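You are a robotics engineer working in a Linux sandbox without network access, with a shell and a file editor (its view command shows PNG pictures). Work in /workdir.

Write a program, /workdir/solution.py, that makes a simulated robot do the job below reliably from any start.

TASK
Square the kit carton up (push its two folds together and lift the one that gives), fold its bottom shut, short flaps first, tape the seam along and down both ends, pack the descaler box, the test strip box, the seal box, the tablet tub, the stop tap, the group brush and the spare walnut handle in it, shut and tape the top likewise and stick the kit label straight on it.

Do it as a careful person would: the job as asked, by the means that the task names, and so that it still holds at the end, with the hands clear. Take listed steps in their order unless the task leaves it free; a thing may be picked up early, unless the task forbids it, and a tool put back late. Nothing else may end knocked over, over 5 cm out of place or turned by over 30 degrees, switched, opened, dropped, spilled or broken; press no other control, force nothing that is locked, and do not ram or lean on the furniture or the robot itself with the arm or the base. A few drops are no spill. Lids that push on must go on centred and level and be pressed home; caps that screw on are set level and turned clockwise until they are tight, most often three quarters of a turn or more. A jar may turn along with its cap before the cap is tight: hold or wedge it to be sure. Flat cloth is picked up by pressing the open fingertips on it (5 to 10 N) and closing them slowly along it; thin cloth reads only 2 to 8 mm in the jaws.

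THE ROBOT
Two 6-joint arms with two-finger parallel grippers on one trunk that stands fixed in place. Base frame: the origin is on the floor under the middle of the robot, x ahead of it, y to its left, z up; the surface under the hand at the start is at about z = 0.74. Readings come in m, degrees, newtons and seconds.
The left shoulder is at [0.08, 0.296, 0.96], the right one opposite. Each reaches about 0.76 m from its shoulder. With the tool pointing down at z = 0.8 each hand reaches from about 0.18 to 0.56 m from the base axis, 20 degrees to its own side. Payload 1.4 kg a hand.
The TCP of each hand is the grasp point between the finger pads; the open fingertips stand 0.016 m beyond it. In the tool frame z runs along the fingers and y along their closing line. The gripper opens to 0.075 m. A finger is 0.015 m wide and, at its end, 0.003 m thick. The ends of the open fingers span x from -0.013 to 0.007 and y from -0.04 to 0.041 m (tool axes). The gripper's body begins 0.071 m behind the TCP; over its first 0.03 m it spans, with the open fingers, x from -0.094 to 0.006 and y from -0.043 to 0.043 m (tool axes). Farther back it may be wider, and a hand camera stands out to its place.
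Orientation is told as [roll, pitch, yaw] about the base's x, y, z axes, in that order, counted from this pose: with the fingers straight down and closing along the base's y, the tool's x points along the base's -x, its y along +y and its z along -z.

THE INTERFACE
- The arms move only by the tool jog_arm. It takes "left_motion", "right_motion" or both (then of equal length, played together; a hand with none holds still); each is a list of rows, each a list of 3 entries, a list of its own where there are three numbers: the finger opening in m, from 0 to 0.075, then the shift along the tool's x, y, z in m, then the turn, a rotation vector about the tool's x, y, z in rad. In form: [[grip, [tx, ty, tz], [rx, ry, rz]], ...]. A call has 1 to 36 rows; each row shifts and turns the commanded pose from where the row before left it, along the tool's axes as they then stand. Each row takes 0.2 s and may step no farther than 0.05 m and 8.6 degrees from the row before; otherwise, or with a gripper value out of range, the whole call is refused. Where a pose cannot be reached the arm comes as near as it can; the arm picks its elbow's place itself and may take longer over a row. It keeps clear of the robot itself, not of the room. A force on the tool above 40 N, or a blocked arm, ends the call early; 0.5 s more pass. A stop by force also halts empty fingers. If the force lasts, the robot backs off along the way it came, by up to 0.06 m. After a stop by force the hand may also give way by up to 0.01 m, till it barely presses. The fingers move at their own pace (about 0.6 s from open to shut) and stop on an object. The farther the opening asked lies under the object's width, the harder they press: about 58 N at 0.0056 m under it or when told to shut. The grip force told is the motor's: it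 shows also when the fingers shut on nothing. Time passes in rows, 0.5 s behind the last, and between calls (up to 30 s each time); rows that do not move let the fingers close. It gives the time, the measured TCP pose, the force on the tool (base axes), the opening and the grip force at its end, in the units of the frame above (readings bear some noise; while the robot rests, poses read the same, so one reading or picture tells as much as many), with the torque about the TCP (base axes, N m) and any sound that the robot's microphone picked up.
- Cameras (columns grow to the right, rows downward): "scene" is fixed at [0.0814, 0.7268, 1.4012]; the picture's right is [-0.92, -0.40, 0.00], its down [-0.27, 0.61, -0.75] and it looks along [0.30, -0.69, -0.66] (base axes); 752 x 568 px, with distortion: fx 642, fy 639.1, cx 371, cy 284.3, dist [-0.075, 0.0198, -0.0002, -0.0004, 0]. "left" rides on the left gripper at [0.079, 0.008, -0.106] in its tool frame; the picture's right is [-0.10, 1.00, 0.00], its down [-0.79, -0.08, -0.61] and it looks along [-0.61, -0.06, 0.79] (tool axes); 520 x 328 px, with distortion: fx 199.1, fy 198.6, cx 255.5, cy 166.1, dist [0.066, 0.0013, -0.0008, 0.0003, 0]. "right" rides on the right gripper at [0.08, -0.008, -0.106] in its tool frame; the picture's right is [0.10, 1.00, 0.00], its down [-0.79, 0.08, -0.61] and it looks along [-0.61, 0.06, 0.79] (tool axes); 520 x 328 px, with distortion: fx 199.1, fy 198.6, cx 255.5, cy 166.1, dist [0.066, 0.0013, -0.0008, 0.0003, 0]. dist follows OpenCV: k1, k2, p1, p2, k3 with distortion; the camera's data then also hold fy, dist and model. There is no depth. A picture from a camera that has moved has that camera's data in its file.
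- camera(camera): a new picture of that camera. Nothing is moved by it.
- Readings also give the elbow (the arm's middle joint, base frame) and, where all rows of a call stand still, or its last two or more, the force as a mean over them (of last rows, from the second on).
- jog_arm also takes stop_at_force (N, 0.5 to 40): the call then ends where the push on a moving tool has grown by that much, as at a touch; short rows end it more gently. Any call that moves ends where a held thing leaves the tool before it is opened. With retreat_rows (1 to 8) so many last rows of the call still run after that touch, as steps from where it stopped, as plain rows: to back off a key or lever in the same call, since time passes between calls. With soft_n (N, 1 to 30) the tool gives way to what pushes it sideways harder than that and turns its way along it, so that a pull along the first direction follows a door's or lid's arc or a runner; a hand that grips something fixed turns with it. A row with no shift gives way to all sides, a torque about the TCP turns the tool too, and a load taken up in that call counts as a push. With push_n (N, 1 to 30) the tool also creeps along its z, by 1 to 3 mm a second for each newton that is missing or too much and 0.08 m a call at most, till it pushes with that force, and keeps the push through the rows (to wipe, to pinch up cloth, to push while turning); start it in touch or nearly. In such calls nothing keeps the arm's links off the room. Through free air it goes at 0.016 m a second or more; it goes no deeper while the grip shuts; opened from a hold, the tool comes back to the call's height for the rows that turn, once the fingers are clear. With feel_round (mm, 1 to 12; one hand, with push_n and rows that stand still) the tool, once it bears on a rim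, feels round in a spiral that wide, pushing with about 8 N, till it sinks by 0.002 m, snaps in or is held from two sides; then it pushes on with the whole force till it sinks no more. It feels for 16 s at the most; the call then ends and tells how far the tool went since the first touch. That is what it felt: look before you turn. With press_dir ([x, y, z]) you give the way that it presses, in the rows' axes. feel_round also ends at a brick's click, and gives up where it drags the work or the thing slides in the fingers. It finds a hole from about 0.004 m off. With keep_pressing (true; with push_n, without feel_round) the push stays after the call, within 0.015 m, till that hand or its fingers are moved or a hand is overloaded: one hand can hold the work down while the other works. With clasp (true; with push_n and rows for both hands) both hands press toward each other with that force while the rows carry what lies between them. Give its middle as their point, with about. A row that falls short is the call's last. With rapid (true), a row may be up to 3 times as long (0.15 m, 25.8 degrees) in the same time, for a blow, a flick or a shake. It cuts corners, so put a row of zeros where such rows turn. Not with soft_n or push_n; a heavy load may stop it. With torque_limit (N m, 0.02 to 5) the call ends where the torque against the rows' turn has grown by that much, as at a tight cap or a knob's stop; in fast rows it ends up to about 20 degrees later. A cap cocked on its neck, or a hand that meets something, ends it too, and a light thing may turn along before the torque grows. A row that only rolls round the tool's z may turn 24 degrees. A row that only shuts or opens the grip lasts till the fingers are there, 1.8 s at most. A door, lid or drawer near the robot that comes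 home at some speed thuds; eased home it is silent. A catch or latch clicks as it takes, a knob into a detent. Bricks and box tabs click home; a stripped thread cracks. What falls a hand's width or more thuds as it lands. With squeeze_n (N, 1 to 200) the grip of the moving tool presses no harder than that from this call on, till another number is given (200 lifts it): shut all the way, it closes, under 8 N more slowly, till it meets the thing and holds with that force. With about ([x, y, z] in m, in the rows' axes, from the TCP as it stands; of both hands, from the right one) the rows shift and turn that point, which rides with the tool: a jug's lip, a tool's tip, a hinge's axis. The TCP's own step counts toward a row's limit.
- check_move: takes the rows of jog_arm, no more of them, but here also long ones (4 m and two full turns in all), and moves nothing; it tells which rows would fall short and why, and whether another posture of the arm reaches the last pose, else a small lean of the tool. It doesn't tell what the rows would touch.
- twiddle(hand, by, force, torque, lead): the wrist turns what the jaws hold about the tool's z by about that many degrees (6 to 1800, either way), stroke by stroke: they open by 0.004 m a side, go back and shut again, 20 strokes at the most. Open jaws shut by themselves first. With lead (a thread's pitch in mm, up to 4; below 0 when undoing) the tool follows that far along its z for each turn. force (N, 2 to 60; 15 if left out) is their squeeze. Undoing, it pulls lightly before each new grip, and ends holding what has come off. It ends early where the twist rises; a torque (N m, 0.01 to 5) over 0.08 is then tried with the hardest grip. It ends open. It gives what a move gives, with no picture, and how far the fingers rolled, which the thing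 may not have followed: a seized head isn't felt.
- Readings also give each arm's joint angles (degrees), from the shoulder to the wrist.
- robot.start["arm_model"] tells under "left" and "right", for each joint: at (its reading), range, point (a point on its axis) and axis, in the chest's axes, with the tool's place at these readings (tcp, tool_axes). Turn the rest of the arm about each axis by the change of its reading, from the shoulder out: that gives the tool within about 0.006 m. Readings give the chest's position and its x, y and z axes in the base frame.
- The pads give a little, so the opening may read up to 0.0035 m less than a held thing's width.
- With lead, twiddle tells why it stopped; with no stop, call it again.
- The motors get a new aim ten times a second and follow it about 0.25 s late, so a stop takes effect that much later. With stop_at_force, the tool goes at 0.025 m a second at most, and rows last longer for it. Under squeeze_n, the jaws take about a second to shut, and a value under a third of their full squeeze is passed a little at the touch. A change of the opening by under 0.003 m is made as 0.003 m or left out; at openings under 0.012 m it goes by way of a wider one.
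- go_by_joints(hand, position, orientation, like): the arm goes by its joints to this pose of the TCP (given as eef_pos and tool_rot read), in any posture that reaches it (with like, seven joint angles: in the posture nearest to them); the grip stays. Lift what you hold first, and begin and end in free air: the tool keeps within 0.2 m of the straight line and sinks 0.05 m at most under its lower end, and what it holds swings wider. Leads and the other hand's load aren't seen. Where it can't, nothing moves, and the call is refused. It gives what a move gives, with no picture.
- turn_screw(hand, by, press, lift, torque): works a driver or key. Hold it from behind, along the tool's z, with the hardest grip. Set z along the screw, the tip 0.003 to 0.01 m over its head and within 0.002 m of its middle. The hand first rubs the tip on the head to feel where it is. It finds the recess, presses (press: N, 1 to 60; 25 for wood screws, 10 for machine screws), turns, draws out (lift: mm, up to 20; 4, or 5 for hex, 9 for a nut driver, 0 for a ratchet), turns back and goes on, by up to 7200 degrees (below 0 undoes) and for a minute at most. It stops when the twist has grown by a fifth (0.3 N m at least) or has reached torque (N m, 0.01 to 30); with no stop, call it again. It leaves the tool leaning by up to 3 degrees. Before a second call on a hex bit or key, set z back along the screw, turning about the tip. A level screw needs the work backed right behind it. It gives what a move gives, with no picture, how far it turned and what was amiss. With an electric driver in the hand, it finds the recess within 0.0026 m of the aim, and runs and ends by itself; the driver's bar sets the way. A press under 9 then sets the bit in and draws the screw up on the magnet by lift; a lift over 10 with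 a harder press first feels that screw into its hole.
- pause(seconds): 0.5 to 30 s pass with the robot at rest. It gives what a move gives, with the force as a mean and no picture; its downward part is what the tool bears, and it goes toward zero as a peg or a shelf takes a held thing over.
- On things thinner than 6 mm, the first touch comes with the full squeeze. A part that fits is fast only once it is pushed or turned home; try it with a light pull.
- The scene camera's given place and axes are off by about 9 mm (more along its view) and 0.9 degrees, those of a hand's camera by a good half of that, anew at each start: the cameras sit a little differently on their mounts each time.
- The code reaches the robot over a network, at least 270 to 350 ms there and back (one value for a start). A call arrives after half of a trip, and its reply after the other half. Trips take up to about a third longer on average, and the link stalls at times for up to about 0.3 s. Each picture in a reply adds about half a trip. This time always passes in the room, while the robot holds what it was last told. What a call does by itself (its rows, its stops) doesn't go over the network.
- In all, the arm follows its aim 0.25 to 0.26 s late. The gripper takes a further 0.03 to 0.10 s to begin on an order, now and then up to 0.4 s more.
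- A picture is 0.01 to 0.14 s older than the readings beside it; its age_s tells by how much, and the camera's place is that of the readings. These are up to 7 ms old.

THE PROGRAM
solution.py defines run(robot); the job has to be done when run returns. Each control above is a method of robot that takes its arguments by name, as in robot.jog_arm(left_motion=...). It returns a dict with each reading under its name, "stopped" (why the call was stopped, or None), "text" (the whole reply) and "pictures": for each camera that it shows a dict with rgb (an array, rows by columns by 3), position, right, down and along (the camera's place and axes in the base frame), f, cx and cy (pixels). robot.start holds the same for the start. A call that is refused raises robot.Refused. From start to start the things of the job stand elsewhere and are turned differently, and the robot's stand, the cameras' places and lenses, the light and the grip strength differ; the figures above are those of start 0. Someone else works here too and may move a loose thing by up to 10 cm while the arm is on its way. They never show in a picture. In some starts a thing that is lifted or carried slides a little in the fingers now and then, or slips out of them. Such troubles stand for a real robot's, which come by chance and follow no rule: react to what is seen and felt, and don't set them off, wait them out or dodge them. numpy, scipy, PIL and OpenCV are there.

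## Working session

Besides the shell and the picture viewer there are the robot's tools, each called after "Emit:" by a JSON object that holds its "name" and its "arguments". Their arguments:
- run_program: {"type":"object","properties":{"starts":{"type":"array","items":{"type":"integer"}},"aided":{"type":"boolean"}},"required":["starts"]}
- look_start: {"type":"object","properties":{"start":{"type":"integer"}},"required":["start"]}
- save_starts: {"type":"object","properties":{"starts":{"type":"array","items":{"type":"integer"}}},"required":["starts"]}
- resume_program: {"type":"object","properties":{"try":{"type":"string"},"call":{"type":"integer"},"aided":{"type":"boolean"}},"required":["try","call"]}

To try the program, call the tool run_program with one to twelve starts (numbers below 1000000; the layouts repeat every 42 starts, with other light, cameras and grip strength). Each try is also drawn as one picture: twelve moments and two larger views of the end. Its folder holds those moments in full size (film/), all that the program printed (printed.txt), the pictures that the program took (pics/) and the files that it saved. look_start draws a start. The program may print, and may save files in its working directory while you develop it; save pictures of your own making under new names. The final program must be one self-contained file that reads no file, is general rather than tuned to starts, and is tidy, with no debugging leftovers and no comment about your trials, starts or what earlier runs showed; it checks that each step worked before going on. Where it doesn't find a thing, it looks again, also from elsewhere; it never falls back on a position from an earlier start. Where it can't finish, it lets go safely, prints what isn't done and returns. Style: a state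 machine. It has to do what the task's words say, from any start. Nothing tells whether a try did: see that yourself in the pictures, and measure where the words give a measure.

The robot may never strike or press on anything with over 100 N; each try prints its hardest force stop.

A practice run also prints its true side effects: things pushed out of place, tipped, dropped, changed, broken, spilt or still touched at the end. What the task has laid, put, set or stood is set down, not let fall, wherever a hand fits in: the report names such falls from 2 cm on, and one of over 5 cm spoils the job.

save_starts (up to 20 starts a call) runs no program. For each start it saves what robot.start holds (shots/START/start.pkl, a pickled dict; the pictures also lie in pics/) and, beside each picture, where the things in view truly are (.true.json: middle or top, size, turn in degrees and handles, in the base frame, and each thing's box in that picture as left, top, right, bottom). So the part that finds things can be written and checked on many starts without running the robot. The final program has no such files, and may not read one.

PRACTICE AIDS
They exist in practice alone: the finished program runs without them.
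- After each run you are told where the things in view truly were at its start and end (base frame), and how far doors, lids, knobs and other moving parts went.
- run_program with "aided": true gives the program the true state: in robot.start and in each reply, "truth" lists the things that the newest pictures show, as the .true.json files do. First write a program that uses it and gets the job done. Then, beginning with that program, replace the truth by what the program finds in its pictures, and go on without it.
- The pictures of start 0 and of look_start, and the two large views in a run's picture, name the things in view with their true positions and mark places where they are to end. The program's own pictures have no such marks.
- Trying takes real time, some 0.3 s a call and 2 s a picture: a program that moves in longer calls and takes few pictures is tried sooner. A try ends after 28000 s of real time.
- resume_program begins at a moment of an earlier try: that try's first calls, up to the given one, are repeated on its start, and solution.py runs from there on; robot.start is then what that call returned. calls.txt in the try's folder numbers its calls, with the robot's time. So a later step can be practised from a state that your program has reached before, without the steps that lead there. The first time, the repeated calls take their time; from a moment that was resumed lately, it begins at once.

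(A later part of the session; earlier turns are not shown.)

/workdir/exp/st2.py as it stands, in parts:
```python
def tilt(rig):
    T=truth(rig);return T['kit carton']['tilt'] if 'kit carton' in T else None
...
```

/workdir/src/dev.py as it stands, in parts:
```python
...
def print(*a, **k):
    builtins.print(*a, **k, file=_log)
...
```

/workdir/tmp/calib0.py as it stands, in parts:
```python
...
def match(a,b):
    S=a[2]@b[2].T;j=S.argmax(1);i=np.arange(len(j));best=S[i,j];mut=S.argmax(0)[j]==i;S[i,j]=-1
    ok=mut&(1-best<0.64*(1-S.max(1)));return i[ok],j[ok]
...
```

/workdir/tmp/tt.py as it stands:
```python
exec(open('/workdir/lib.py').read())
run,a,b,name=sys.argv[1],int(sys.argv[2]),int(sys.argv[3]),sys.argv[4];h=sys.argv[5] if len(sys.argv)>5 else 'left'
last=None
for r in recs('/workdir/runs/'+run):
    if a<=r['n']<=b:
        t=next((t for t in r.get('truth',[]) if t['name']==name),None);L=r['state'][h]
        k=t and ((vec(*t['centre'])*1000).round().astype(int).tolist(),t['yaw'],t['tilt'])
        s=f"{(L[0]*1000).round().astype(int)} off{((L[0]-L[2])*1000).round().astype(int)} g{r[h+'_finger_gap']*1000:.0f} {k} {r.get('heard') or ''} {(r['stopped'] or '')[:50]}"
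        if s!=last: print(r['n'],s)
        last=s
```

```bash
cd /workdir && awk '/^== 671/,/^== 733/' runs/095_start9/log.txt | cut -c1-220; sed -n '672,735p' runs/095_start9/calls.txt | cut -c1-140; cat lg.sh; python3 tmp/tt.py 095_start9 671 733 'group brush' left | head -70
```

```text
== 671 1165s pack
671 take roup brush l at[0.58 0.22] el39 w13 lean-6 tilt0
674 conf roup brush False q0.69 v1.0 -13,5,6
678 spot roup brush True q0.71 v0.9 -7,1,0
!! reach 678 left 4 5 -50.0 [0.566 0.212 0.834] None
686 took True l z[-0.1  0.  -1. ] tw0 gap35
730 1243s let go | l [ 0.351 -0.003  0.787] off[ 2 -2 20] 1d g35  y-90 t90 th=89 fb=90 lb=90 rb=90 
733 inside roup brush ('-208 234 15', 84, 0) 
== 733 1248s pack
672 1169.6 s jog_arm
673 1170.9 s pause
674 1171.2 s camera
675 1173.2 s jog_arm
676 1174.5 s pause
677 1174.8 s camera
678 1175.2 s camera
679 1177.6 s jog_arm
680 1178.8 s jog_arm
681 1179.8 s jog_arm
682 1180.8 s jog_arm
683 1181.8 s jog_arm
684 1183.0 s jog_arm
685 1184.8 s jog_arm
686 1186.2 s jog_arm
687 1190.4 s jog_arm
688 1193.2 s jog_arm
689 1194.2 s jog_arm
690 1195.2 s jog_arm
691 1196.2 s jog_arm
692 1197.6 s jog_arm
693 1198.6 s jog_arm
694 1199.6 s jog_arm
695 1200.6 s jog_arm
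696 1202.2 s jog_arm
697 1203.8 s jog_arm
698 1204.8 s jog_arm
699 1205.8 s jog_arm
700 1206.8 s jog_arm
701 1208.2 s jog_arm
702 1209.2 s jog_arm
703 1210.3 s jog_arm
704 1211.3 s jog_arm
705 1212.9 s jog_arm
706 1214.5 s jog_arm
707 1215.5 s jog_arm
708 1216.5 s jog_arm
709 1217.5 s jog_arm
710 1218.9 s jog_arm
711 1219.9 s jog_arm
712 1220.9 s jog_arm
713 1221.9 s jog_arm
714 1223.5 s jog_arm
715 1225.2 s jog_arm
716 1226.2 s jog_arm
717 1227.3 s jog_arm
718 1228.3 s jog_arm
719 1229.7 s jog_arm
720 1230.8 s jog_arm
721 1231.8 s jog_arm
722 1232.8 s jog_arm
723 1234.4 s jog_arm
724 1236.0 s jog_arm
725 1237.1 s jog_arm
726 1238.5 s jog_arm
727 1239.5 s jog_arm
728 1240.5 s jog_arm
729 1241.7 s jog_arm
730 1243.3 s jog_arm
731 1244.7 s jog_arm
732 1245.9 s jog_arm
733 1247.9 s jog_arm
734 1253.3 s jog_arm
735 1254.6 s pause
#!/bin/bash
# lg.sh RUN START [from call] [to call]: log without routine lines
awk -v a=${3:-0} -v b=${4:-99999} '{n=($1=="=="?$2:$1)} n+0>0{cur=n+0} cur>=a && cur<=b' /workdir/runs/$1_start$2/log.txt | grep -vE "${X:-conf .* True|took True| set \[|pin -?0}" | cut -c1-${W:-150}
671 [360   3 980] off[ 0 -2  4] g40 ([588, 210, 755], 174.0, 0)  
672 [560 218 834] off[-1  3  0] g36 ([588, 210, 755], 174.0, 0)  
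675 [464 216 952] off[2 1 2] g75 ([588, 210, 755], 174.0, 0)  
676 [464 216 952] off[1 1 1] g75 ([588, 210, 755], 174.0, 0)  
679 [567 214 833] off[ 1  2 -2] g59 ([588, 210, 755], 174.0, 0)  
680 [564 216 797] off[-5  4 -8] g35 ([588, 210, 755], 174.0, 0)  
681 [568 215 803] off[ 0  2 -2] g35 ([588, 210, 755], 174.0, 0)  
682 [569 212 806] off[1 0 1] g35 ([588, 210, 755], 174.0, 0)  
683 [569 212 783] off[0 0 1] g35 ([588, 210, 755], 174.0, 0)  
684 [573 212 767] off[2 0 8] g35 ([588, 210, 755], 174.0, 0)  
685 [573 211 781] off[ 2 -1  9] g35 ([588, 210, 755], 174.0, 0)  
686 [569 212 811] off[ 1 -1  7] g35 ([588, 210, 755], 174.0, 0)  
687 [349   1 971] off[ 1 -1 -1] g35 ([588, 210, 755], 174.0, 0)  
688 [343   1 808] off[-2  2  1] g35 ([588, 210, 755], 174.0, 0)  
690 [343   1 807] off[-2  2 -1] g35 ([588, 210, 755], 174.0, 0)  
691 [346  -1 807] off[ 1  0 -1] g35 ([588, 210, 755], 174.0, 0)  
692 [346  -3 796] off[ 1 -2 16] g35 ([588, 210, 755], 174.0, 0)  
693 [345  -3 794] off[ 0 -2 15] g35 ([588, 210, 755], 174.0, 0)  
694 [346  -2 795] off[ 1 -1 15] g35 ([588, 210, 755], 174.0, 0)  
696 [346  -2 794] off[ 1 -1 26] g35 ([588, 210, 755], 174.0, 0)  
697 [353   0 807] off[ 1  1 -1] g35 ([588, 210, 755], 174.0, 0)  
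698 [352  -1 805] off[ 0  0 -2] g35 ([588, 210, 755], 174.0, 0)  
699 [352   0 805] off[ 0  1 -2] g35 ([588, 210, 755], 174.0, 0)  
700 [351  -1 806] off[-1  0 -2] g35 ([588, 210, 755], 174.0, 0)  
701 [350   0 794] off[-2  1 15] g35 ([588, 210, 755], 174.0, 0)  
702 [351   1 794] off[-1  2 14] g35 ([588, 210, 755], 174.0, 0)  
705 [351   0 793] off[-1  1 25] g35 ([588, 210, 755], 174.0, 0)  
706 [340   1 797] off[  2   2 -10] g35 ([588, 210, 755], 174.0, 0)  
707 [335   1 804] off[-3  2 -4] g35 ([588, 210, 755], 174.0, 0)  
708 [335   0 806] off[-3  1 -2] g35 ([588, 210, 755], 174.0, 0)  
709 [337  -2 808] off[-1 -1  1] g35 ([588, 210, 755], 174.0, 0)  
710 [340  -6 796] off[ 2 -5 16] g35 ([588, 210, 755], 174.0, 0)  
711 [341  -5 795] off[ 3 -4 15] g35 ([588, 210, 755], 174.0, 0)  
712 [340  -5 795] off[ 2 -4 15] g35 ([588, 210, 755], 174.0, 0)  
714 [340  -5 794] off[ 2 -4 26] g35 ([588, 210, 755], 174.0, 0)  
715 [356   0 805] off[-1  1 -3] g35 ([588, 210, 755], 174.0, 0)  
716 [357   1 805] off[ 0  2 -2] g35 ([588, 210, 755], 174.0, 0)  
717 [357   1 806] off[ 0  2 -2] g35 ([588, 210, 755], 174.0, 0)  
718 [356   0 806] off[-1  1 -2] g35 ([588, 210, 755], 174.0, 0)  
719 [356  -1 789] off[-1  0  9] g35 ([588, 210, 755], 174.0, 0)  
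720 [356   0 789] off[-1  1  9] g35 ([588, 210, 755], 174.0, 0)  
721 [357   1 789] off[0 2 9] g35 ([588, 210, 755], 174.0, 0)  
723 [357   0 788] off[ 0  1 20] g35 ([588, 210, 755], 174.0, 0)  
724 [349   2 796] off[  0   3 -12] g35 ([588, 210, 755], 174.0, 0)  
725 [347  -1 808] off[-1  0  0] g35 ([588, 210, 755], 174.0, 0)  
726 [350  -4 789] off[ 1 -3  9] g35 ([588, 210, 755], 174.0, 0)  
727 [350  -4 788] off[ 1 -3  9] g35 ([588, 210, 755], 174.0, 0)  
728 [350  -4 788] off[ 2 -3  9] g35 ([588, 210, 755], 174.0, 0)  
729 [350  -4 788] off[ 1 -3  8] g35 ([588, 210, 755], 174.0, 0)  
730 [351  -3 787] off[ 2 -2 20] g35 ([588, 210, 755], 174.0, 0)  
731 [350  -3 789] off[ 1 -2  6] g44 ([588, 210, 755], 174.0, 0)  
732 [346   2 796] off[ -3   3 -12] g44 ([588, 210, 755], 174.0, 0)  
733 [349   1 961] off[  1   0 -11] g44 ([588, 210, 755], 174.0, 0)  
```

```bash
cd /workdir && cat > tmp/far.py <<'E'
import glob,re,sys
rows=[]
for f in sorted(glob.glob('runs/0[89][0-9]_start*/log.txt')):
    run=int(f[5:8])
    if run<88: continue
    cur=None
    for l in open(f):
        m=re.match(r'(\d+) take (.*) ([lr]) at\[(.*)\] el(\d+) w(\d+) lean(-?\d+) tilt(-?\d+)',l)
        if m: cur=dict(f=f[5:-8],n=m[1],name=m[2],h=m[3],at=m[4],el=int(m[5]),lean=int(m[7]),tilt=int(m[8]),shut=False,conf=True,off='');continue
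        if cur is None: continue
        if ' shut | ' in l: cur['shut']=True;cur['off']=re.search(r'off\[(.*?)\]',l)[1]
        if ' conf ' in l and 'False' in l: cur['conf']=False
        m=re.match(r'(\d+) took (\w+) .* tw(-?\d+) gap(\d+)',l)
        if m: cur.update(ok=m[2]=='True',tw=int(m[3]),end=int(m[1]));rows.append(cur);cur=None
print(len(rows))
import collections
C=collections.defaultdict(lambda:[0,0,0])
for r in rows:
    k=(min(r['el']//10*10,70),r['tilt']!=0)
    moved=not r['ok'] and not r['conf'] and not r['shut'] and r['end']-int(r['n'])<12
    C[k][0 if r['ok'] and r['shut'] else 2 if moved else 1]+=1
for k in sorted(C): print(k,C[k])
for r in rows:
    moved=not r['ok'] and not r['conf'] and not r['shut'] and r['end']-int(r['n'])<12
    if (not (r['ok'] and r['shut']) and not moved) or r['tilt']: print(r['f'],r['n'],r['name'],r['h'],r['at'],'el',r['el'],r['lean'],r['tilt'],'tw',r['tw'],'shut' if r['shut'] else '-',r['off'],'OK' if r['ok'] else 'FAIL')
E
python3 tmp/far.py; grep -n "SHIFTED\|ANYWHERE\|drag\|DRAG" runs/09[0-5]*/log.txt | cut -c1-150 | head -20
```

```text
1021
(30, False) [0, 1, 0]
(30, True) [0, 2, 2]
(40, False) [33, 2, 3]
(40, True) [2, 3, 1]
(50, False) [130, 17, 7]
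(50, True) [5, 0, 1]
(60, False) [65, 1, 1]
(70, False) [703, 18, 21]
(70, True) [3, 0, 0]
088_start1 696 tablet tub l 0.35 0.55 el 90 1 0 tw 0 shut 0 0 2 FAIL
088_start10 187 nut handle r  0.59 -0.19 el 57 -15 0 tw 0 -  FAIL
088_start10 201 nut handle r  0.59 -0.19 el 55 -15 0 tw 30 -  FAIL
088_start10 683 tablet tub l 0.26 0.23 el 150 1 0 tw 0 -  FAIL
088_start14 133  strip box l 0.34 0.32 el 130 0 0 tw 0 shut -2  0 -2 FAIL
088_start3 118 tablet tub l 0.38 0.23 el 126 15 0 tw 0 shut 1 1 0 FAIL
088_start3 814 seal box l 0.53 0.4  el 42 1 0 tw 0 -  FAIL
088_start48 177 nut handle r  0.71 -0.04 el 52 -36 36 tw 0 shut 0 0 0 OK
089_start51 135 seal box l 0.47 0.26 el 103 0 0 tw 0 shut -2  0 -1 FAIL
089_start54 161 roup brush l 0.6  0.25 el 67 -28 0 tw 0 shut 1 0 1 FAIL
089_start58 678 nut handle l 0.52 0.19 el 77 0 0 tw -30 -  FAIL
089_start61 217 nut handle l 0.68 0.07 el 54 0 -36 tw 0 shut -1 -1  0 OK
089_start61 700 tablet tub l 0.28 0.44 el 129 1 0 tw 0 -  FAIL
089_start90 180 nut handle r  0.71 -0.05 el 55 -36 36 tw 0 shut  1 -1 -2 OK
093_start20 440 tape gun r  0.38 -0.56 el 97 6 0 tw 0 -  FAIL
093_start21 202 nut handle l 0.6  0.01 el 55 -47 0 tw 30 shut  9 -4 16 FAIL
093_start21 224 nut handle l 0.65 0.03 el 47 -43 0 tw 30 shut  0 -1  3 FAIL
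093_start21 262 seal box l 0.7  0.07 el 40 -48 -18 tw 0 -  FAIL
093_start21 269 roup brush r  0.68 -0.05 el 39 24 -28 tw 40 -  FAIL
093_start21 277 roup brush r  0.71 -0.05 el 44 -44 -18 tw -40 shut 0 1 1 OK
093_start21 324 seal box l 0.72 0.09 el 33 -48 -18 tw -12 shut 3 1 3 FAIL
093_start24 1096 tape gun r  0.42 -0.65 el 50 6 0 tw 0 -  FAIL
093_start24 1116 tape gun r  0.42 -0.65 el 51 6 0 tw 0 -  FAIL
093_start24 1136 tape gun r  0.42 -0.65 el 50 6 0 tw 0 -  FAIL
093_start24 1156 tape gun r  0.42 -0.65 el 50 6 0 tw 0 -  FAIL
093_start24 1176 tape gun r  0.42 -0.65 el 51 6 0 tw 0 -  FAIL
093_start24 1196 tape gun r  0.42 -0.65 el 51 6 0 tw 0 -  FAIL
093_start24 1216 tape gun r  0.42 -0.65 el 50 6 0 tw 0 -  FAIL
093_start24 1236 tape gun r  0.42 -0.65 el 50 6 0 tw 0 -  FAIL
093_start24 1256 tape gun r  0.42 -0.65 el 50 6 0 tw 0 -  FAIL
093_start24 1276 tape gun r  0.42 -0.65 el 50 6 0 tw 0 -  FAIL
093_start24 1296 tape gun r  0.42 -0.65 el 50 6 0 tw 0 -  FAIL
093_start24 1319 tape gun r  0.42 -0.65 el 81 -15 -14 tw 0 shut -4  3  7 OK
093_start26 239 nut handle l  0.63 -0.11 el 55 -20 43 tw 0 -  FAIL
093_start26 246 nut handle l  0.62 -0.05 el 57 -11 -43 tw 0 shut  0 -1  2 OK
093_start29 116 seal box l 0.49 0.3  el 77 0 0 tw 0 shut -1  0 -4 FAIL
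093_start30 590 scaler box l 0.25 0.29 el 155 -4 0 tw 0 -  FAIL
093_start30 608 scaler box l 0.24 0.29 el 160 -4 0 tw 0 -  FAIL
093_start31 165 scaler box l 0.35 0.24 el 121 0 0 tw 0 shut  1 -1 -1 FAIL
095_start21 192 nut handle l 0.66 0.08 el 51 -28 36 tw 0 shut 1 0 0 OK
095_start21 209 seal box l 0.7  0.07 el 39 -48 -18 tw 0 -  FAIL
095_start21 216 roup brush r  0.68 -0.05 el 40 24 -28 tw 40 -  FAIL
095_start21 235 roup brush r  0.68 -0.05 el 42 -37 28 tw 40 shut 5 3 7 OK
095_start22 249 nut handle l 0.4 0.1 el 93 0 -18 tw 0 shut 1 3 0 OK
095_start25 191 nut handle l  0.6 -0.1 el 55 -43 0 tw 0 -  FAIL
095_start31 590  strip box l 0.37 0.55 el 88 1 0 tw 0 shut  0  1 -1 FAIL
095_start52 120  strip box l 0.38 0.32 el 130 15 0 tw 0 shut -3  2 -2 FAIL
095_start52 210 nut handle r  0.59 -0.19 el 56 -15 0 tw 30 -  FAIL
095_start52 224 nut handle r  0.59 -0.19 el 82 -28 0 tw 0 -  FAIL
095_start52 236 nut handle r  0.59 -0.19 el 55 -15 0 tw 30 -  FAIL
095_start52 1013 tablet tub l 0.26 0.23 el 151 1 0 tw 0 -  FAIL
095_start52 1029 tablet tub l 0.26 0.23 el 145 1 0 tw 0 -  FAIL
095_start63 174 seal box l 0.7  0.07 el 40 -48 -18 tw 0 shut  0 -1  0 FAIL
095_start63 191 roup brush r  0.68 -0.05 el 40 24 -28 tw 40 shut  5 -1  9 FAIL
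095_start63 209 roup brush r  0.7  -0.05 el 32 -37 28 tw 40 shut 6 1 7 FAIL
095_start64 118 stop tap l 0.49 0.32 el 78 0 0 tw 0 shut -1  1 -1 FAIL
095_start64 259 nut handle l 0.4 0.1 el 94 0 -18 tw 0 shut 2 0 3 OK
095_start9 671 roup brush l 0.58 0.22 el 39 -6 0 tw 0 -  OK
runs/090_start55/log.txt:3:446 dragged tape gun [ 0.6501 -0.5717  0.74  ] 104.18566775244301 -4,-9,-2
runs/090_start55/log.txt:6:455 dragged tape gun [ 0.5624 -0.5452  0.74  ] 105.81433224755699 -4,-8,-1
runs/093_start21/log.txt:83:349 dragged seal box [0.6251 0.0936 0.74  ] 24.0 -2,-1,-2
runs/093_start22/log.txt:51:255 dragged spare walnut handle [0.3182 0.1441 0.74  ] 178.91304347826087 -2,-1,-1
runs/093_start22/log.txt:54:277 dragged spare walnut handle [0.2335 0.1925 0.74  ] -176.73913043478262 -12,0,2
runs/093_start24/log.txt:73:317 dragged group brush [ 0.7296 -0.013   0.74  ] -88.03149606299212 1,8,-1
runs/093_start24/log.txt:75:327 dragged group brush [ 0.6217 -0.0502  0.74  ] -90.98425196850394 -2,6,-1
runs/094_start25/log.txt:6:868 SHIFTED TUB left False -23 -54 61
runs/095_start21/log.txt:66:293 dragged seal box [0.6144 0.0948 0.74  ] 29.28 -1,5,1
runs/095_start22/log.txt:50:249 ANYWHERE spare walnut handle
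runs/095_start24/log.txt:55:267 dragged group brush [ 0.7291 -0.013   0.74  ] -87.04724409448818 0,8,-0
runs/095_start24/log.txt:57:276 dragged group brush [ 0.6232 -0.0487  0.74  ] -90.0 -2,6,-1
runs/095_start64/log.txt:57:259 ANYWHERE spare walnut handle
runs/095_start66/log.txt:57:277 dragged group brush [ 0.725 -0.022  0.74 ] -85.0787401574803 -5,-1,2
runs/095_start66/log.txt:60:302 dragged group brush [ 0.7325 -0.0225  0.74  ] -78.18897637795271 -3,-2,4
runs/095_start66/log.txt:62:310 dragged group brush [ 0.6265 -0.0526  0.74  ] -86.06299212598424 -4,2,-1
```

```bash
cd /workdir && python3 tmp/tt.py 095_start63 174 192 'seal box' left; python3 tmp/tt.py 095_start63 191 227 'group brush' right; sed -n '/^def kit_items/,/^def tools/p' src/things.py
```

```text
174 [465 484 821] off[-2  1 -1] g46 ([703, 71, 753], -166.0, 0)  
175 [653  74 828] off[-2  1 -1] g72 ([703, 71, 753], -166.0, 0)  
178 [663  71 807] off[-2 -2  2] g72 ([703, 71, 753], -166.0, 0)  
179 [665  74 806] off[0 1 1] g72 ([703, 71, 753], -166.0, 0)  
180 [672  75 785] off[-2  1 -2] g72 ([703, 71, 753], -166.0, 0)  
181 [675  76 788] off[2 2 0] g72 ([703, 71, 753], -166.0, 0)  
182 [674  74 786] off[ 0  1 -1] g72 ([703, 71, 753], -166.0, 0)  
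183 [683  72 771] off[ 0 -2  1] g72 ([703, 71, 753], -166.0, 0)  
184 [683  73 770] off[ 0 -1  0] g0 ([718, 43, 753], -157.0, 0)  
185 [684  75 769] off[ 0  1 -1] g0 ([718, 43, 753], -157.0, 0)  
186 [684  75 769] off[ 0  1 -1] g72 ([720, 37, 753], -151.0, 0)  
187 [650  78 818] off[ -2   5 -11] g72 ([720, 37, 753], -151.0, 0)  
188 [554 110 918] off[ 0  0 -1] g75 ([720, 37, 753], -151.0, 0)  
192 [269 420 992] off[-1  0  2] g75 ([720, 37, 753], -151.0, 0)  
191 [ 431 -592  839] off[-1 -1  2] g38 ([684, -55, 755], -80.0, 0)  
192 [ 431 -592  839] off[ 0 -1  2] g38 ([684, -55, 755], -80.0, 0)  
193 [651 -66 826] off[ 1  0 -1] g61 ([684, -55, 755], -80.0, 0)  
194 [651 -65 827] off[0 1 0] g61 ([684, -55, 755], -80.0, 0)  
196 [660 -63 799] off[-1  0 -2] g61 ([684, -55, 755], -80.0, 0)  
197 [662 -61 801] off[1 1 0] g61 ([684, -55, 755], -80.0, 0)  
198 [662 -61 802] off[1 2 1] g61 ([684, -55, 755], -80.0, 0)  
199 [661 -63 797] off[-1 -1 -3] g61 ([684, -55, 755], -80.0, 0)  
200 [668 -63 782] off[-1 -1  1] g61 ([684, -55, 755], -80.0, 0)  
201 [678 -61 773] off[ 2  1 13] g61 ([684, -55, 755], -80.0, 0)  
202 [681 -63 770] off[ 5 -1  9] g0 ([696, -52, 755], -67.0, 0)  
204 [681 -61 776] off[ 5  1 10] g60 ([698, -50, 755], -68.0, 0)  
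205 [649 -66 823] off[-2 -3 -4] g60 ([698, -50, 755], -68.0, 0)  
206 [534 -51 922] off[ 0  0 -1] g75 ([698, -50, 755], -68.0, 0)  
210 [654 -34 818] off[ 0 -1 -1] g72 ([698, -50, 755], -68.0, 0)  
211 [654 -33 818] off[1 0 0] g72 ([698, -50, 755], -68.0, 0)  
213 [662 -38 791] off[-1 -1 -3] g72 ([698, -50, 755], -68.0, 0)  
214 [667 -37 798] off[4 1 4] g72 ([698, -50, 755], -68.0, 0)  
215 [664 -36 794] off[0 2 0] g72 ([698, -50, 755], -68.0, 0)  
216 [664 -38 794] off[ 0 -1 -1] g72 ([698, -50, 755], -68.0, 0)  
217 [669 -38 773] off[-4 -1 -3] g72 ([698, -50, 755], -68.0, 0)  
218 [672 -37 776] off[0 0 0] g72 ([698, -50, 755], -68.0, 0)  
219 [685 -36 769] off[ 3  2 11] g72 ([698, -50, 755], -68.0, 0)  
220 [687 -36 765] off[6 1 7] g0 ([716, -40, 755], -63.0, 0)  
222 [686 -34 770] off[4 3 9] g70 ([721, -37, 755], -61.0, 0)  
223 [652 -37 817] off[ 1  0 -2] g70 ([721, -37, 755], -61.0, 0)  
224 [552 -90 922] off[ 0  0 -1] g75 ([721, -37, 755], -61.0, 0)  
def kit_items():
    return [box_thing("descaler box", "green", 0.095, 0.048, 0.034),
            box_thing("test strip box", "orange", 0.075, 0.034, 0.022),
            box_thing("seal box", "yellow", 0.06, 0.05, 0.026),
            Thing("tablet tub", ["blue"], [disc(0, 0, 0.026, 0.03, TUB_HEIGHT)], (0.052, 0.052, TUB_HEIGHT),
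                  others=-0.6, yaws=range(1), hold=(0.0, 0.018), width=0.052,
                  tumbled=(["blue", "white"], [disc(0, 0, 0.025, 0, TUB_HEIGHT)], 0.0)),
            Thing("stop tap", ["brass", "red"], [slab(-0.026, 0.026, 0.0105, 0, 0.021), slab(-0.019, 0.019, 0.005, 0.03, 0.036)],
                  (0.052, 0.024, 0.036), others=0.0, yaws=range(0, 180, 15), width=0.022, tilt=18.0, squeeze=20.0, weight=1.0),
            Thing("group brush", ["black"], [slab(-0.0635, 0.04, 0.006, 0.001, 0.012), slab(0.04, 0.0635, 0.009, 0, 0.026)],
                  (0.127, 0.022, 0.03), others=0.6, hold=(0.01, 0.003), width=0.013, tilt=28.0, squeeze=20.0),
            Thing("spare walnut handle", ["walnut"],
                  [slab(-0.0575, 0.01, 0.013, 0.002, 0.026), slab(0.01, 0.042, 0.009, 0.005, 0.023),
                   slab(0.042, 0.0575, 0.004, 0.01, 0.018)],
                  (0.115, 0.032, 0.028), others=0.6, hold=(-0.008, 0.005), width=0.03, tilt=43.0, squeeze=20.0)]


def tools():
```

```bash
cd /workdir && sed -n 52,63p runs/095_start66/log.txt | cut -c1-200; python3 tmp/tt.py 095_start66 268 311 'group brush' right; python3 tmp/tt.py 095_start24 258 277 'group brush' right
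```

```text
244 439s shut | l [0.397 0.096 0.761] off[ 2 -1  0] 1d g31  y-90 t0 th=2 
246 took True l z[ 0.5 -0.  -0.9] tw0 gap31
251 set [0.65 0.17] 5,2,0 
261 spot roup brush False q0.21 v1.2 -112,-33,1
277 spot roup brush True q0.34 v1.8 -5,-1,2
277 dragged group brush [ 0.725 -0.022  0.74 ] -85.0787401574803 -5,-1,2
286 spot roup brush False q0.25 v1.1 -114,-36,-3
302 spot roup brush True q0.35 v1.9 -3,-2,4
302 dragged group brush [ 0.7325 -0.0225  0.74  ] -78.18897637795271 -3,-2,4
310 spot roup brush True q0.54 v1.6 -4,2,-1
310 dragged group brush [ 0.6265 -0.0526  0.74  ] -86.06299212598424 -4,2,-1
310 take roup brush r at[ 0.63 -0.05] el55 w13 lean-43 tilt0
268 [ 505 -174  950] off[-1 -1  0] g75 ([730, -21, 755], -87.0, 0)  
269 [ 505 -174  950] off[-1  0  0] g75 ([730, -21, 755], -87.0, 0)  
272 [ 505 -174  950] off[-1 -1  0] g75 ([730, -21, 755], -87.0, 0)  
277 [ 505 -174  950] off[-1  0  0] g75 ([730, -21, 755], -87.0, 0)  
278 [718 -75 814] off[ 1  3 -2] g51 ([730, -21, 755], -87.0, 0)  
279 [717 -78 814] off[ 0  0 -1] g15 ([730, -21, 755], -87.0, 0)  
280 [715 -75 779] off[-2  3  4] g0 ([730, -21, 755], -87.0, 0)  
281 [ 599 -119  753] off[-14  -6 -22] g0 ([735, -21, 755], -82.0, 0)  
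282 [ 594 -120  801] off[-5 -1 -3] g0 ([735, -21, 755], -82.0, 0)  
283 [ 508 -177  948] off[-1  0 -2] g75 ([735, -21, 755], -82.0, 0)  
287 [ 508 -177  949] off[ 0  0 -2] g75 ([735, -21, 755], -82.0, 0)  
293 [ 508 -178  949] off[ 0 -1 -1] g75 ([735, -21, 755], -82.0, 0)  
294 [ 508 -178  949] off[ 0  0 -2] g75 ([735, -21, 755], -82.0, 0)  
296 [ 508 -178  949] off[ 0  0 -1] g75 ([735, -21, 755], -82.0, 0)  
297 [ 508 -178  949] off[ 0 -1 -1] g75 ([735, -21, 755], -82.0, 0)  
300 [ 508 -178  950] off[ 0 -1 -1] g75 ([735, -21, 755], -82.0, 0)  
303 [731 -75 814] off[ 0  2 -1] g15 ([735, -21, 755], -82.0, 0)  
304 [729 -77 775] off[-1  0  0] g0 ([735, -21, 755], -81.0, 0)  
305 [ 628 -111  778] off[2 1 3] g0 ([635, -53, 755], -83.0, 1)  
306 [ 625 -110  824] off[-3  0 -4] g0 ([631, -55, 755], -85.0, 0)  
307 [ 514 -177  947] off[-2  0 -3] g75 ([631, -55, 755], -85.0, 0)  
311 [ 611 -101  823] off[-2  1  0] g71 ([631, -55, 755], -85.0, 0)  
258 [ 268 -419  989] off[-2  1 -1] g46 ([729, -21, 755], -87.0, 0)  
260 [717 -71 815] off[2 1 0] g0 ([729, -21, 755], -87.0, 0)  
261 [715 -70 779] off[0 2 4] g0 ([729, -21, 755], -87.0, 0)  
262 [ 598 -112  754] off[-13  -4 -21] g0 ([729, -21, 755], -87.0, 0)  
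263 [ 595 -112  801] off[-3  0 -3] g0 ([729, -21, 755], -87.0, 0)  
264 [ 511 -172  955] off[2 0 5] g75 ([729, -21, 755], -87.0, 0)  
265 [ 511 -172  955] off[2 0 4] g75 ([729, -21, 755], -87.0, 0)  
268 [723 -66 820] off[3 3 4] g59 ([729, -21, 755], -87.0, 0)  
269 [720 -69 814] off[ 0  0 -3] g39 ([729, -21, 755], -87.0, 0)  
270 [717 -71 776] off[-3 -2  0] g0 ([729, -21, 755], -87.0, 0)  
271 [ 615 -104  779] off[-1  1  2] g0 ([628, -54, 755], -88.0, 1)  
272 [ 608 -106  822] off[-7 -2 -6] g0 ([625, -55, 755], -89.0, 0)  
273 [ 513 -170  952] off[0 0 1] g75 ([625, -55, 755], -89.0, 0)  
277 [ 271 -418  991] off[1 2 1] g75 ([625, -55, 755], -89.0, 0)  
```

```bash
cd /workdir && W=200 ./lg.sh 095 52 480 860 | grep -v '^!!' | head -70; cat src/tape.py
```

```text
483 847s shut | r [ 0.406 -0.621  0.762] off[-1  1 -2] 0d g22  y-33 t90 th=90 bb=48 lb=89 
== 485 850s tape_seam
== 549 943s lay_gun
557 963s let go | r [ 0.413 -0.617  0.77 ] off[ 2 -3  6] 1d g22 rip snap y-33 t90 th=90 lb=90 
== 559 966s check_flaps
565 SEE q0.91 n3 433 -29 y-34 s90 f90/90 err [0 0 1] max 3 y-33 t90 th=90 bb=90 fb=90 lb=90 rb=90 
== 565 976s face_carton
573 993s slide  y-81 t90 th=90 bb=90 fb=90 lb=90 rb=90 
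579 SEE q0.94 n3 423 -16 y-80 s90 f90/90 err [-1 -6  1] max 6 y-81 t90 th=90 bb=90 fb=90 lb=90 rb=90 
== 579 999s face_carton
586 1013s slide  y-88 t90 th=90 bb=90 fb=90 lb=90 rb=90 
592 SEE q0.93 n3 425 -3 y-88 s90 f90/90 err [-2 -6  1] max 7 y-88 t90 th=90 bb=90 fb=90 lb=90 rb=90 
== 592 1020s face_carton
== 592 1020s check_tape
599 tape False ['TTTTTTTTTTTTTTTTTTTTTTT', 'TTTT', '....'] y-88 t90 th=90 bb=90 fb=90 lb=90 rb=90 
607 1050s slide  y-39 t90 th=90 bb=90 fb=90 lb=90 rb=90 
613 SEE q0.91 n3 438 -9 y-41 s90 f90/90 err [ 0 -2  1] max 5 y-39 t90 th=90 bb=90 fb=90 lb=90 rb=90 
== 613 1056s take_gun
613 take tape gun r at[ 0.38 -0.64] el78 w22 lean6 tilt0
623 1075s shut | r [ 0.412 -0.615  0.762] off[-1  2 -2] 0d g22  y-39 t90 th=90 lb=90 
== 625 1078s tape_seam
== 691 1172s lay_gun
699 1193s let go | r [ 0.414 -0.616  0.77 ] off[ 3 -2  6] 1d g22 rip snap y-39 t90 th=90 lb=90 
== 701 1196s check_flaps
707 SEE q0.91 n3 438 -7 y-39 s90 f90/90 err [ 0 -1  1] max 2 y-39 t90 th=90 bb=90 fb=90 lb=90 rb=90 
== 707 1206s face_carton
715 1223s slide  y-82 t90 th=90 bb=90 fb=90 lb=90 rb=90 
721 SEE q0.94 n3 426 -16 y-81 s90 f90/90 err [-1 -6  1] max 7 y-82 t90 th=90 bb=90 fb=90 lb=90 rb=90 
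== 721 1229s face_carton
== 721 1229s check_tape
728 tape False ['TTTTTTTTTTTTTTTTTTTTTTT', 'TTTT', 'T..T'] y-82 t90 th=90 bb=90 fb=90 lb=90 rb=90 
735 1258s slide  y-38 t90 th=90 bb=90 fb=90 lb=90 rb=90 
741 SEE q0.91 n3 440 -8 y-39 s90 f90/90 err [ 1 -1  1] max 3 y-38 t90 th=90 bb=90 fb=90 lb=90 rb=90 
== 741 1263s take_gun
741 take tape gun r at[ 0.38 -0.64] el78 w22 lean6 tilt0
754 1285s shut | r [ 0.411 -0.617  0.762] off[-1  2 -2] 0d g22  y-38 t90 th=90 lb=90 
== 756 1288s tape_seam
== 818 1377s lay_gun
== 827 1400s check_flaps
833 SEE q0.91 n3 439 -8 y-38 s90 f90/90 err [ 0 -1  1] max 2 y-38 t90 th=90 bb=90 fb=90 lb=90 rb=90 
== 833 1410s face_carton
840 1426s slide  y-82 t90 th=90 bb=90 fb=90 lb=90 rb=90 
846 SEE q0.94 n3 426 -14 y-81 s90 f90/90 err [-1 -5  1] max 6 y-82 t90 th=90 bb=90 fb=90 lb=90 rb=90 
== 846 1432s face_carton
== 846 1432s check_tape
853 tape True ['TTTTTTTTTTTTTTTTTTTTTTT', 'TTTT', 'TTTT'] y-82 t90 th=90 bb=90 fb=90 lb=90 rb=90 
== 853 1442s turn_over
860 1467s roll  y-91 t180 th=90 fb=90 lb=90 rb=90 
# ---------------------------------------------------------------- taping

ROLLER, ROLLER_RADIUS = vec(0.235, -0.033, 0.023), 0.0115      # in the gun's axes, as it sags in the jaws
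SEAM_END = LENGTH / 2 + BOARD / 2
TAIL = 0.055


def gun_grasp(gun):
    return replace(grasp_of(gun, 0, 6), gap=0.06)


def seam_axes(carton):
    """The way that the tape is drawn, the side that the right hand is on, and up."""
    return np.array([-carton.along, -carton.across, Z])


def gun_pose(carton, grasp, place, pitch, force=np.zeros(3)):
    """The right hand with the gun's roller at a place in the seam's axes, the handle raised by `pitch`."""
    way, side, _ = axes = seam_axes(carton)
    nose = -cos(pitch) * way - sin(pitch) * Z
    G, roller = np.column_stack([nose, np.cross(side, nose), side]), carton.top + place @ axes
    return Pose(roller + G @ (grasp.pose.p - ROLLER), G @ grasp.pose.R).pushing(force @ axes, roller)


def seam_hold(carton, height=0.0, down=0.0, along=0.0):
    """The left hand's open fingers, one on each long flap."""
    pose = tip_at(carton.top + 0.005 * carton.along + height * Z, flap_axes(carton.across, carton.along, 0, 28))
    return pose.pushing(along * carton.along - down * Z)


def side_hold(carton, height=0.0, down=0.0, along=0.0):
    """The left hand's fingers on the far long flap, beside the gun's way."""
    u, w = carton.along, carton.across
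    pose = tip_at(carton.top - 0.02 * u + 0.064 * w + height * Z, tool_axes(-Z - 0.58 * w + 0.25 * u, -w))
    return pose.pushing(along * u - down * Z)


def unpressed(carton):
    """The carton before its long flaps are pressed, which turns an empty one a little."""
    return replace(carton, yaw=carton.yaw - 5 * (not carton.shut))


def tape_shows(pictures, points, normal, across):
    """For each point on a face of the carton: whether most pictures that show it well have it in another colour
    than the board on both sides, or else whether none shows it."""
    patches = points[:, None] + vec(-0.008, 0.008, -0.055, -0.04, 0.04, 0.055)[:, None] * across
    votes = np.zeros(len(points))
    for picture in pictures:
        red, blue = (picture.sample(np.float32(tones(picture)[..., k]), patches) for k in (0, 1))
        taped = np.hypot(*(hue[:, :2].mean(1) - np.median(hue[:, 2:], 1) for hue in (red, blue))) > 0.07
        brownish = np.float32(showing(picture, "cardboard", "tape", "orange", "walnut", "brass", "black"))
        seen = (picture.sample(brownish, patches) > 0.99).all(1)
        votes += seen * (unit(picture.place - points) @ normal > 0.33) * np.where(taped, 1, -0.9)
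    return votes >= 0


class Stroke:
    """Leads the gun's roller over the carton. The wrist is soft, so each step makes up for what the last fell short."""

    def __init__(self, rig):
        self.rig, self.carton, self.grasp = rig, rig.carton, rig.right.holds[1]
        self.lead = np.zeros(3)

    def place(self):
        pose = self.rig.right.pose
        roller = pose.p + pose.R @ self.grasp.pose.R.T @ (ROLLER - self.grasp.pose.p)
        return seam_axes(self.carton) @ (roller - self.carton.top)

    def to(self, along, up, pitch, push=0.0, down=0.0, pressing=None):
        """One step, with a force along the seam and one downward. On the axis `pressing` the carton sets the place."""
        wanted = vec(along, 0, up)
        pose = gun_pose(self.carton, self.grasp, wanted + self.lead, pitch, vec(push, 0, -down))
        self.rig.move(self.rig.right, pose, step=0.012, turn_step=5, carrying=True)
        miss = wanted - self.place()
        if pressing is not None:
            miss[pressing] = -0.8 * self.lead[pressing]
        self.lead = np.clip(self.lead + 0.6 * miss, -0.04, 0.04)
        return self.place()

    def on_top(self, along, up, pitch, push, down):
        """One step on the carton's top; returns the roller's height."""
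        height = self.to(along, up, pitch, push, down, pressing=2)[2]
        if height < -0.012:
            raise Trouble("the roller has slipped off the top")
        return height


class Taper(Folder):
    """The robot with the tape gun."""

    def taping_spot(self):
        """The spot that the carton can be slid to by a flap and where a stroke is easiest."""
        wall, grasp = SEAM_END + ROLLER_RADIUS, gun_grasp(self.gun)
        places = ((-wall - 0.04, -TAIL, 106), (-wall, 0.012, 104), (wall - 0.02, 0.012, 34),
                  (wall, -0.035, 32), (wall + 0.04, -TAIL, 62))

        def paths(spot):
            before = unpressed(spot)
            stroke = [gun_pose(spot, grasp, vec(along, 0, up), pitch) for along, up, pitch in places]
            return {self.left: [seam_hold(spot, 0.08), seam_hold(spot), *[side_hold(spot)] * 3, long_pinch(before, 1, 29, -0.02),
                                long_push(self.left, before, 20) + 0.02 * (Z + spot.across)],
                    self.right: stroke + [parked(self.right)] * 2}
        best = on_table((0.455 if self.carton.shut else 0.44, 0))
        held, self.right.held = self.right.held, balls_of(self.gun, grasp)
        try:
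            return self.easiest(self.spots(range(-50, -25, 3)), paths, without=["carton"], touch=0.02,
                                cost=lambda spot: norm(spot.at - best) / 5 + abs(spot.yaw + 32) / 700)[0]
        finally:
            self.right.held = held

    def tape_up_the_end(self, stroke):
        """Rolls the tape up the right end and over its edge. The force is eased there, or the roller would leap."""
        carton, left, wall = self.carton, self.left, -SEAM_END - ROLLER_RADIUS
        self.swing(self.right, gun_pose(carton, stroke.grasp, vec(wall - 0.04, 0, -0.04), 106), carrying=True)
        self.swing(left, seam_hold(carton, 0.085).opened(0.06))
        self.settle(left, within=0.003)
        self.move(left, seam_hold(carton, 0.045), seam_hold(carton, 0.02, 6), seam_hold(carton, 0, 14), step=0.008)
        for short in (0.025, 0.025, 0.005):
            stroke.to(wall - short, -TAIL, 106)
        stroke.to(wall, -TAIL, 106, 3, pressing=0)
        self.move(left, seam_hold(carton, 0, 16, 4))
        wall = stroke.to(wall, -TAIL, 106, 7, pressing=0)[0]
        for up in steps(-TAIL, 0.012, 0.0065):
            if stroke.to(wall, up, 106, np.interp(up, (-0.024, -0.008), (7, 2)), pressing=0)[0] > wall + 0.005:
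                break
        self.move(left, seam_hold(carton, 0, 16))
        for along in (0.016, *[0.026] * 5):
            if stroke.to(wall + along, 0.008, 102, 1, 1, 2)[0] > wall + 0.023:
                break
        for along, down in ((0.026, 4), (0.026, 8), (0.032, 9), (0.042, 10)):
            stroke.on_top(wall + along, 0.008, 106 - 280 * along, 2, down)
        return wall + along

    def tape_along(self, stroke, first):
        """Moves the holding hand aside and rolls the tape along the seam; returns the roller's height."""
        carton, left = self.carton, self.left
        self.move(left, left.pose + 0.01 * Z, left.pose + 0.04 * Z - 0.02 * carton.along, step=0.02)
        self.move(left, side_hold(carton, 0.03).opened(0.03), side_hold(carton), side_hold(carton, 0, 14), step=0.015)
        top = stroke.place()[2]
        for along in (*steps(first, 0.095, 0.018), 0.101, 0.107):
            height = stroke.on_top(along, top, np.interp(along, (first, 0.09), (92, 34)), 2, 7)
            top = max(height, top - 0.002)
        return top

    def tape_down_the_end(self, stroke, top):
        """Rolls the tape over the left edge and down that end, and tips the gun so that its blade cuts."""
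        carton, left, r = self.carton, self.left, ROLLER_RADIUS
        self.move(left, side_hold(carton, 0, 16, -3))
        top = min(top, stroke.to(0.105, top, 32, 1.5, 1, 2)[2] + 0.001)
        for along in steps(0.105, SEAM_END + 0.03, 0.004):
            wall, _, height = stroke.to(along, top, 32, 1.5, 1, 2)
            if height < top - 0.005:
                break
        for _ in range(8):
            wall, _, height = stroke.to(wall + 0.003, min(height - 0.009, top - r), 32, 1, 1)
            if height < top - r - 0.001:
                break
        for push in (0, -3, -7):
            wall = stroke.to(wall, top - r - 0.008, 32, push, 1, 0)[0]
        for up in steps(top - r - 0.008, top - r - TAIL + 0.008, 0.008):
            stroke.to(wall, up, 32, -7, 2, 0)
        self.heard = ""
        for pitch in (41, 49, 56, 63, 70):
            stroke.to(wall + max(0.0, 0.0314 * cos(112.5 - pitch) - r), up, pitch, -6, pressing=0)
            if "snap" in self.heard:
                break
        self.move(left, side_hold(carton, 0, 16))
        stroke.to(wall + 0.04, up, pitch)
        self.move(left, left.pose + 0.01 * Z, left.pose + 0.05 * Z + 0.03 * carton.across, step=0.02)

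    def tape_holds(self):
        """Looks at both ends of the carton; tells whether tape lies down them and all along the seam."""
        carton, pictures = self.carton, []
        u, w = carton.along, carton.across
        for hand in self.hands.values():
            s = hand.arm.side
            poses = {view: view_of(carton.top - s * SEAM_END * u - 0.02 * Z, view[0], bearing(s * u) + view[1], view[2], dip=26)
                     for view in product((0.2, 0.24, 0.17), range(-60, 61, 15), (35, 45, 55))}
            view, ease = self.easiest(poses, lambda view: {hand: [poses[view]]}, gap=OPEN,
                                      cost=lambda view: (1 - cos(view[1]) * cos(view[2])) / 25 + abs(view[0] - 0.2) / 10)
            if ease > 0.012:
                self.swing(hand, poses[view].opened(OPEN))
                self.pause(0.5)
                pictures.append(self.picture(hand))
        pictures.append(self.picture())
        seam = tape_shows(pictures, carton.top + np.linspace(-0.11, 0.11, 23)[:, None] * u, Z, w)
        below = carton.top - steps(0.01, 0.038, 0.007)[:, None] * Z
        ends = [tape_shows(pictures, below + s * (SEAM_END + BOARD / 2) * u, s * u, w) for s in (-1, 1)]
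        return seam.all() and np.all(ends)

    def draw_tape(self):
        """Holds the long flaps down and draws one strip up the right end, along the seam and down the left end."""
        stroke, self.or_else = Stroke(self), [replace(self.carton, folds=(90.0,) * 4)]
        self.tape_down_the_end(stroke, self.tape_along(stroke, self.tape_up_the_end(stroke)))
        self.carton, self.or_else = self.or_else[0], [self.carton]
```

```bash
cd /workdir && ls runs/095_start52/pics | awk -F_ '($1>590&&$1<600)||($1>720&&$1<729)||($1>845&&$1<854)||($1>1300&&$1<1312)||($1>1450&&$1<1458)' | grep png | tr '\n' ' '; grep -h " tape " runs/095_start*/log.txt | grep "TTT\|\.\.\." | cut -c1-70 | sort -k3,3 | awk '{print $3,$4,$5,$6}' | uniq -c; grep " tape [FT]" runs/095_start52/log.txt | cut -c1-100;  W=200 ./lg.sh 095 52 1184 1460 | grep -v '^!!' | grep -v SEE | head -40
```

```text
      2 False ['TTTTTTTTTTTTTTTTTTTTTTT', 'TTTT', '....']
      1 False ['TTTTTTTTTTTTTTTTTTTTTTT', 'TTTT', 'T..T']
     23 True ['TTTTTTTTTTTTTTTTTTTTTTT', 'TTTT', 'TTTT']
599 tape False ['TTTTTTTTTTTTTTTTTTTTTTT', 'TTTT', '....'] y-88 t90 th=90 bb=90 fb=90 lb=90 rb=90 
728 tape False ['TTTTTTTTTTTTTTTTTTTTTTT', 'TTTT', 'T..T'] y-82 t90 th=90 bb=90 fb=90 lb=90 rb=90 
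853 tape True ['TTTTTTTTTTTTTTTTTTTTTTT', 'TTTT', 'TTTT'] y-82 t90 th=90 bb=90 fb=90 lb=90 rb=90 
1309 tape False ['TTTTTTTTTTTTTTTTTTTTTTT', 'TTTT', '....'] y-85 t90 th=90 bt=90 ft=90 lt=90 rt=90 
1457 tape True ['TTTTTTTTTTTTTTTTTTTTTTT', 'TTTT', 'TTTT'] y-89 t90 th=90 bt=90 ft=90 lt=90 rt=90 
1184 2054s press_long  y-33 t90 th=90 bt=45 ft=48 lt=88 rb=90 rt=88 
== 1184 2054s check_flaps
== 1190 2061s take_gun
1190 take tape gun r at[ 0.38 -0.64] el78 w22 lean6 tilt0
1200 2083s shut | r [ 0.41  -0.618  0.762] off[-1  0 -2] 0d g22  y-33 t90 th=90 ft=48 lt=88 
== 1202 2086s tape_seam
== 1269 2181s lay_gun
== 1277 2201s check_flaps
== 1283 2211s face_carton
1296 2233s slide  y-85 t90 th=90 bt=90 ft=90 lt=90 rt=90 
== 1302 2240s face_carton
== 1302 2240s check_tape
1309 tape False ['TTTTTTTTTTTTTTTTTTTTTTT', 'TTTT', '....'] y-85 t90 th=90 bt=90 ft=90 lt=90 rt=90 
1320 2273s slide  y-40 t90 th=90 bt=90 ft=90 lt=90 rt=90 
== 1326 2280s take_gun
1326 take tape gun r at[ 0.38 -0.64] el78 w22 lean6 tilt0
1336 2298s shut | r [ 0.413 -0.615  0.763] off[-1  1 -1] 0d g22  y-40 t90 th=90 lt=90 
== 1338 2302s tape_seam
== 1416 2404s lay_gun
1417 2405s ANCHOR | l [0.487 0.079 0.864] off[-19 -21 -52] 1d g30  y-40 t90 th=90 bt=90 ft=90 lt=90 
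1419 2409s ANCHOR | r [0.253 0.183 0.998] off[-80  12  41] 35d g22  y-40 t90 th=90 bt=90 ft=90 lt=90 
1425 2426s let go | r [ 0.417 -0.618  0.774] off[ 7 -3 10] 2d g22 snap y-40 t90 th=90 lt=90 
== 1427 2429s check_flaps
== 1433 2439s face_carton
1444 2458s slide  y-89 t90 th=90 bt=90 ft=90 lt=90 rt=90 
== 1450 2465s face_carton
== 1450 2465s check_tape
1457 tape True ['TTTTTTTTTTTTTTTTTTTTTTT', 'TTTT', 'TTTT'] y-89 t90 th=90 bt=90 ft=90 lt=90 rt=90 
== 1457 2476s take_label
```

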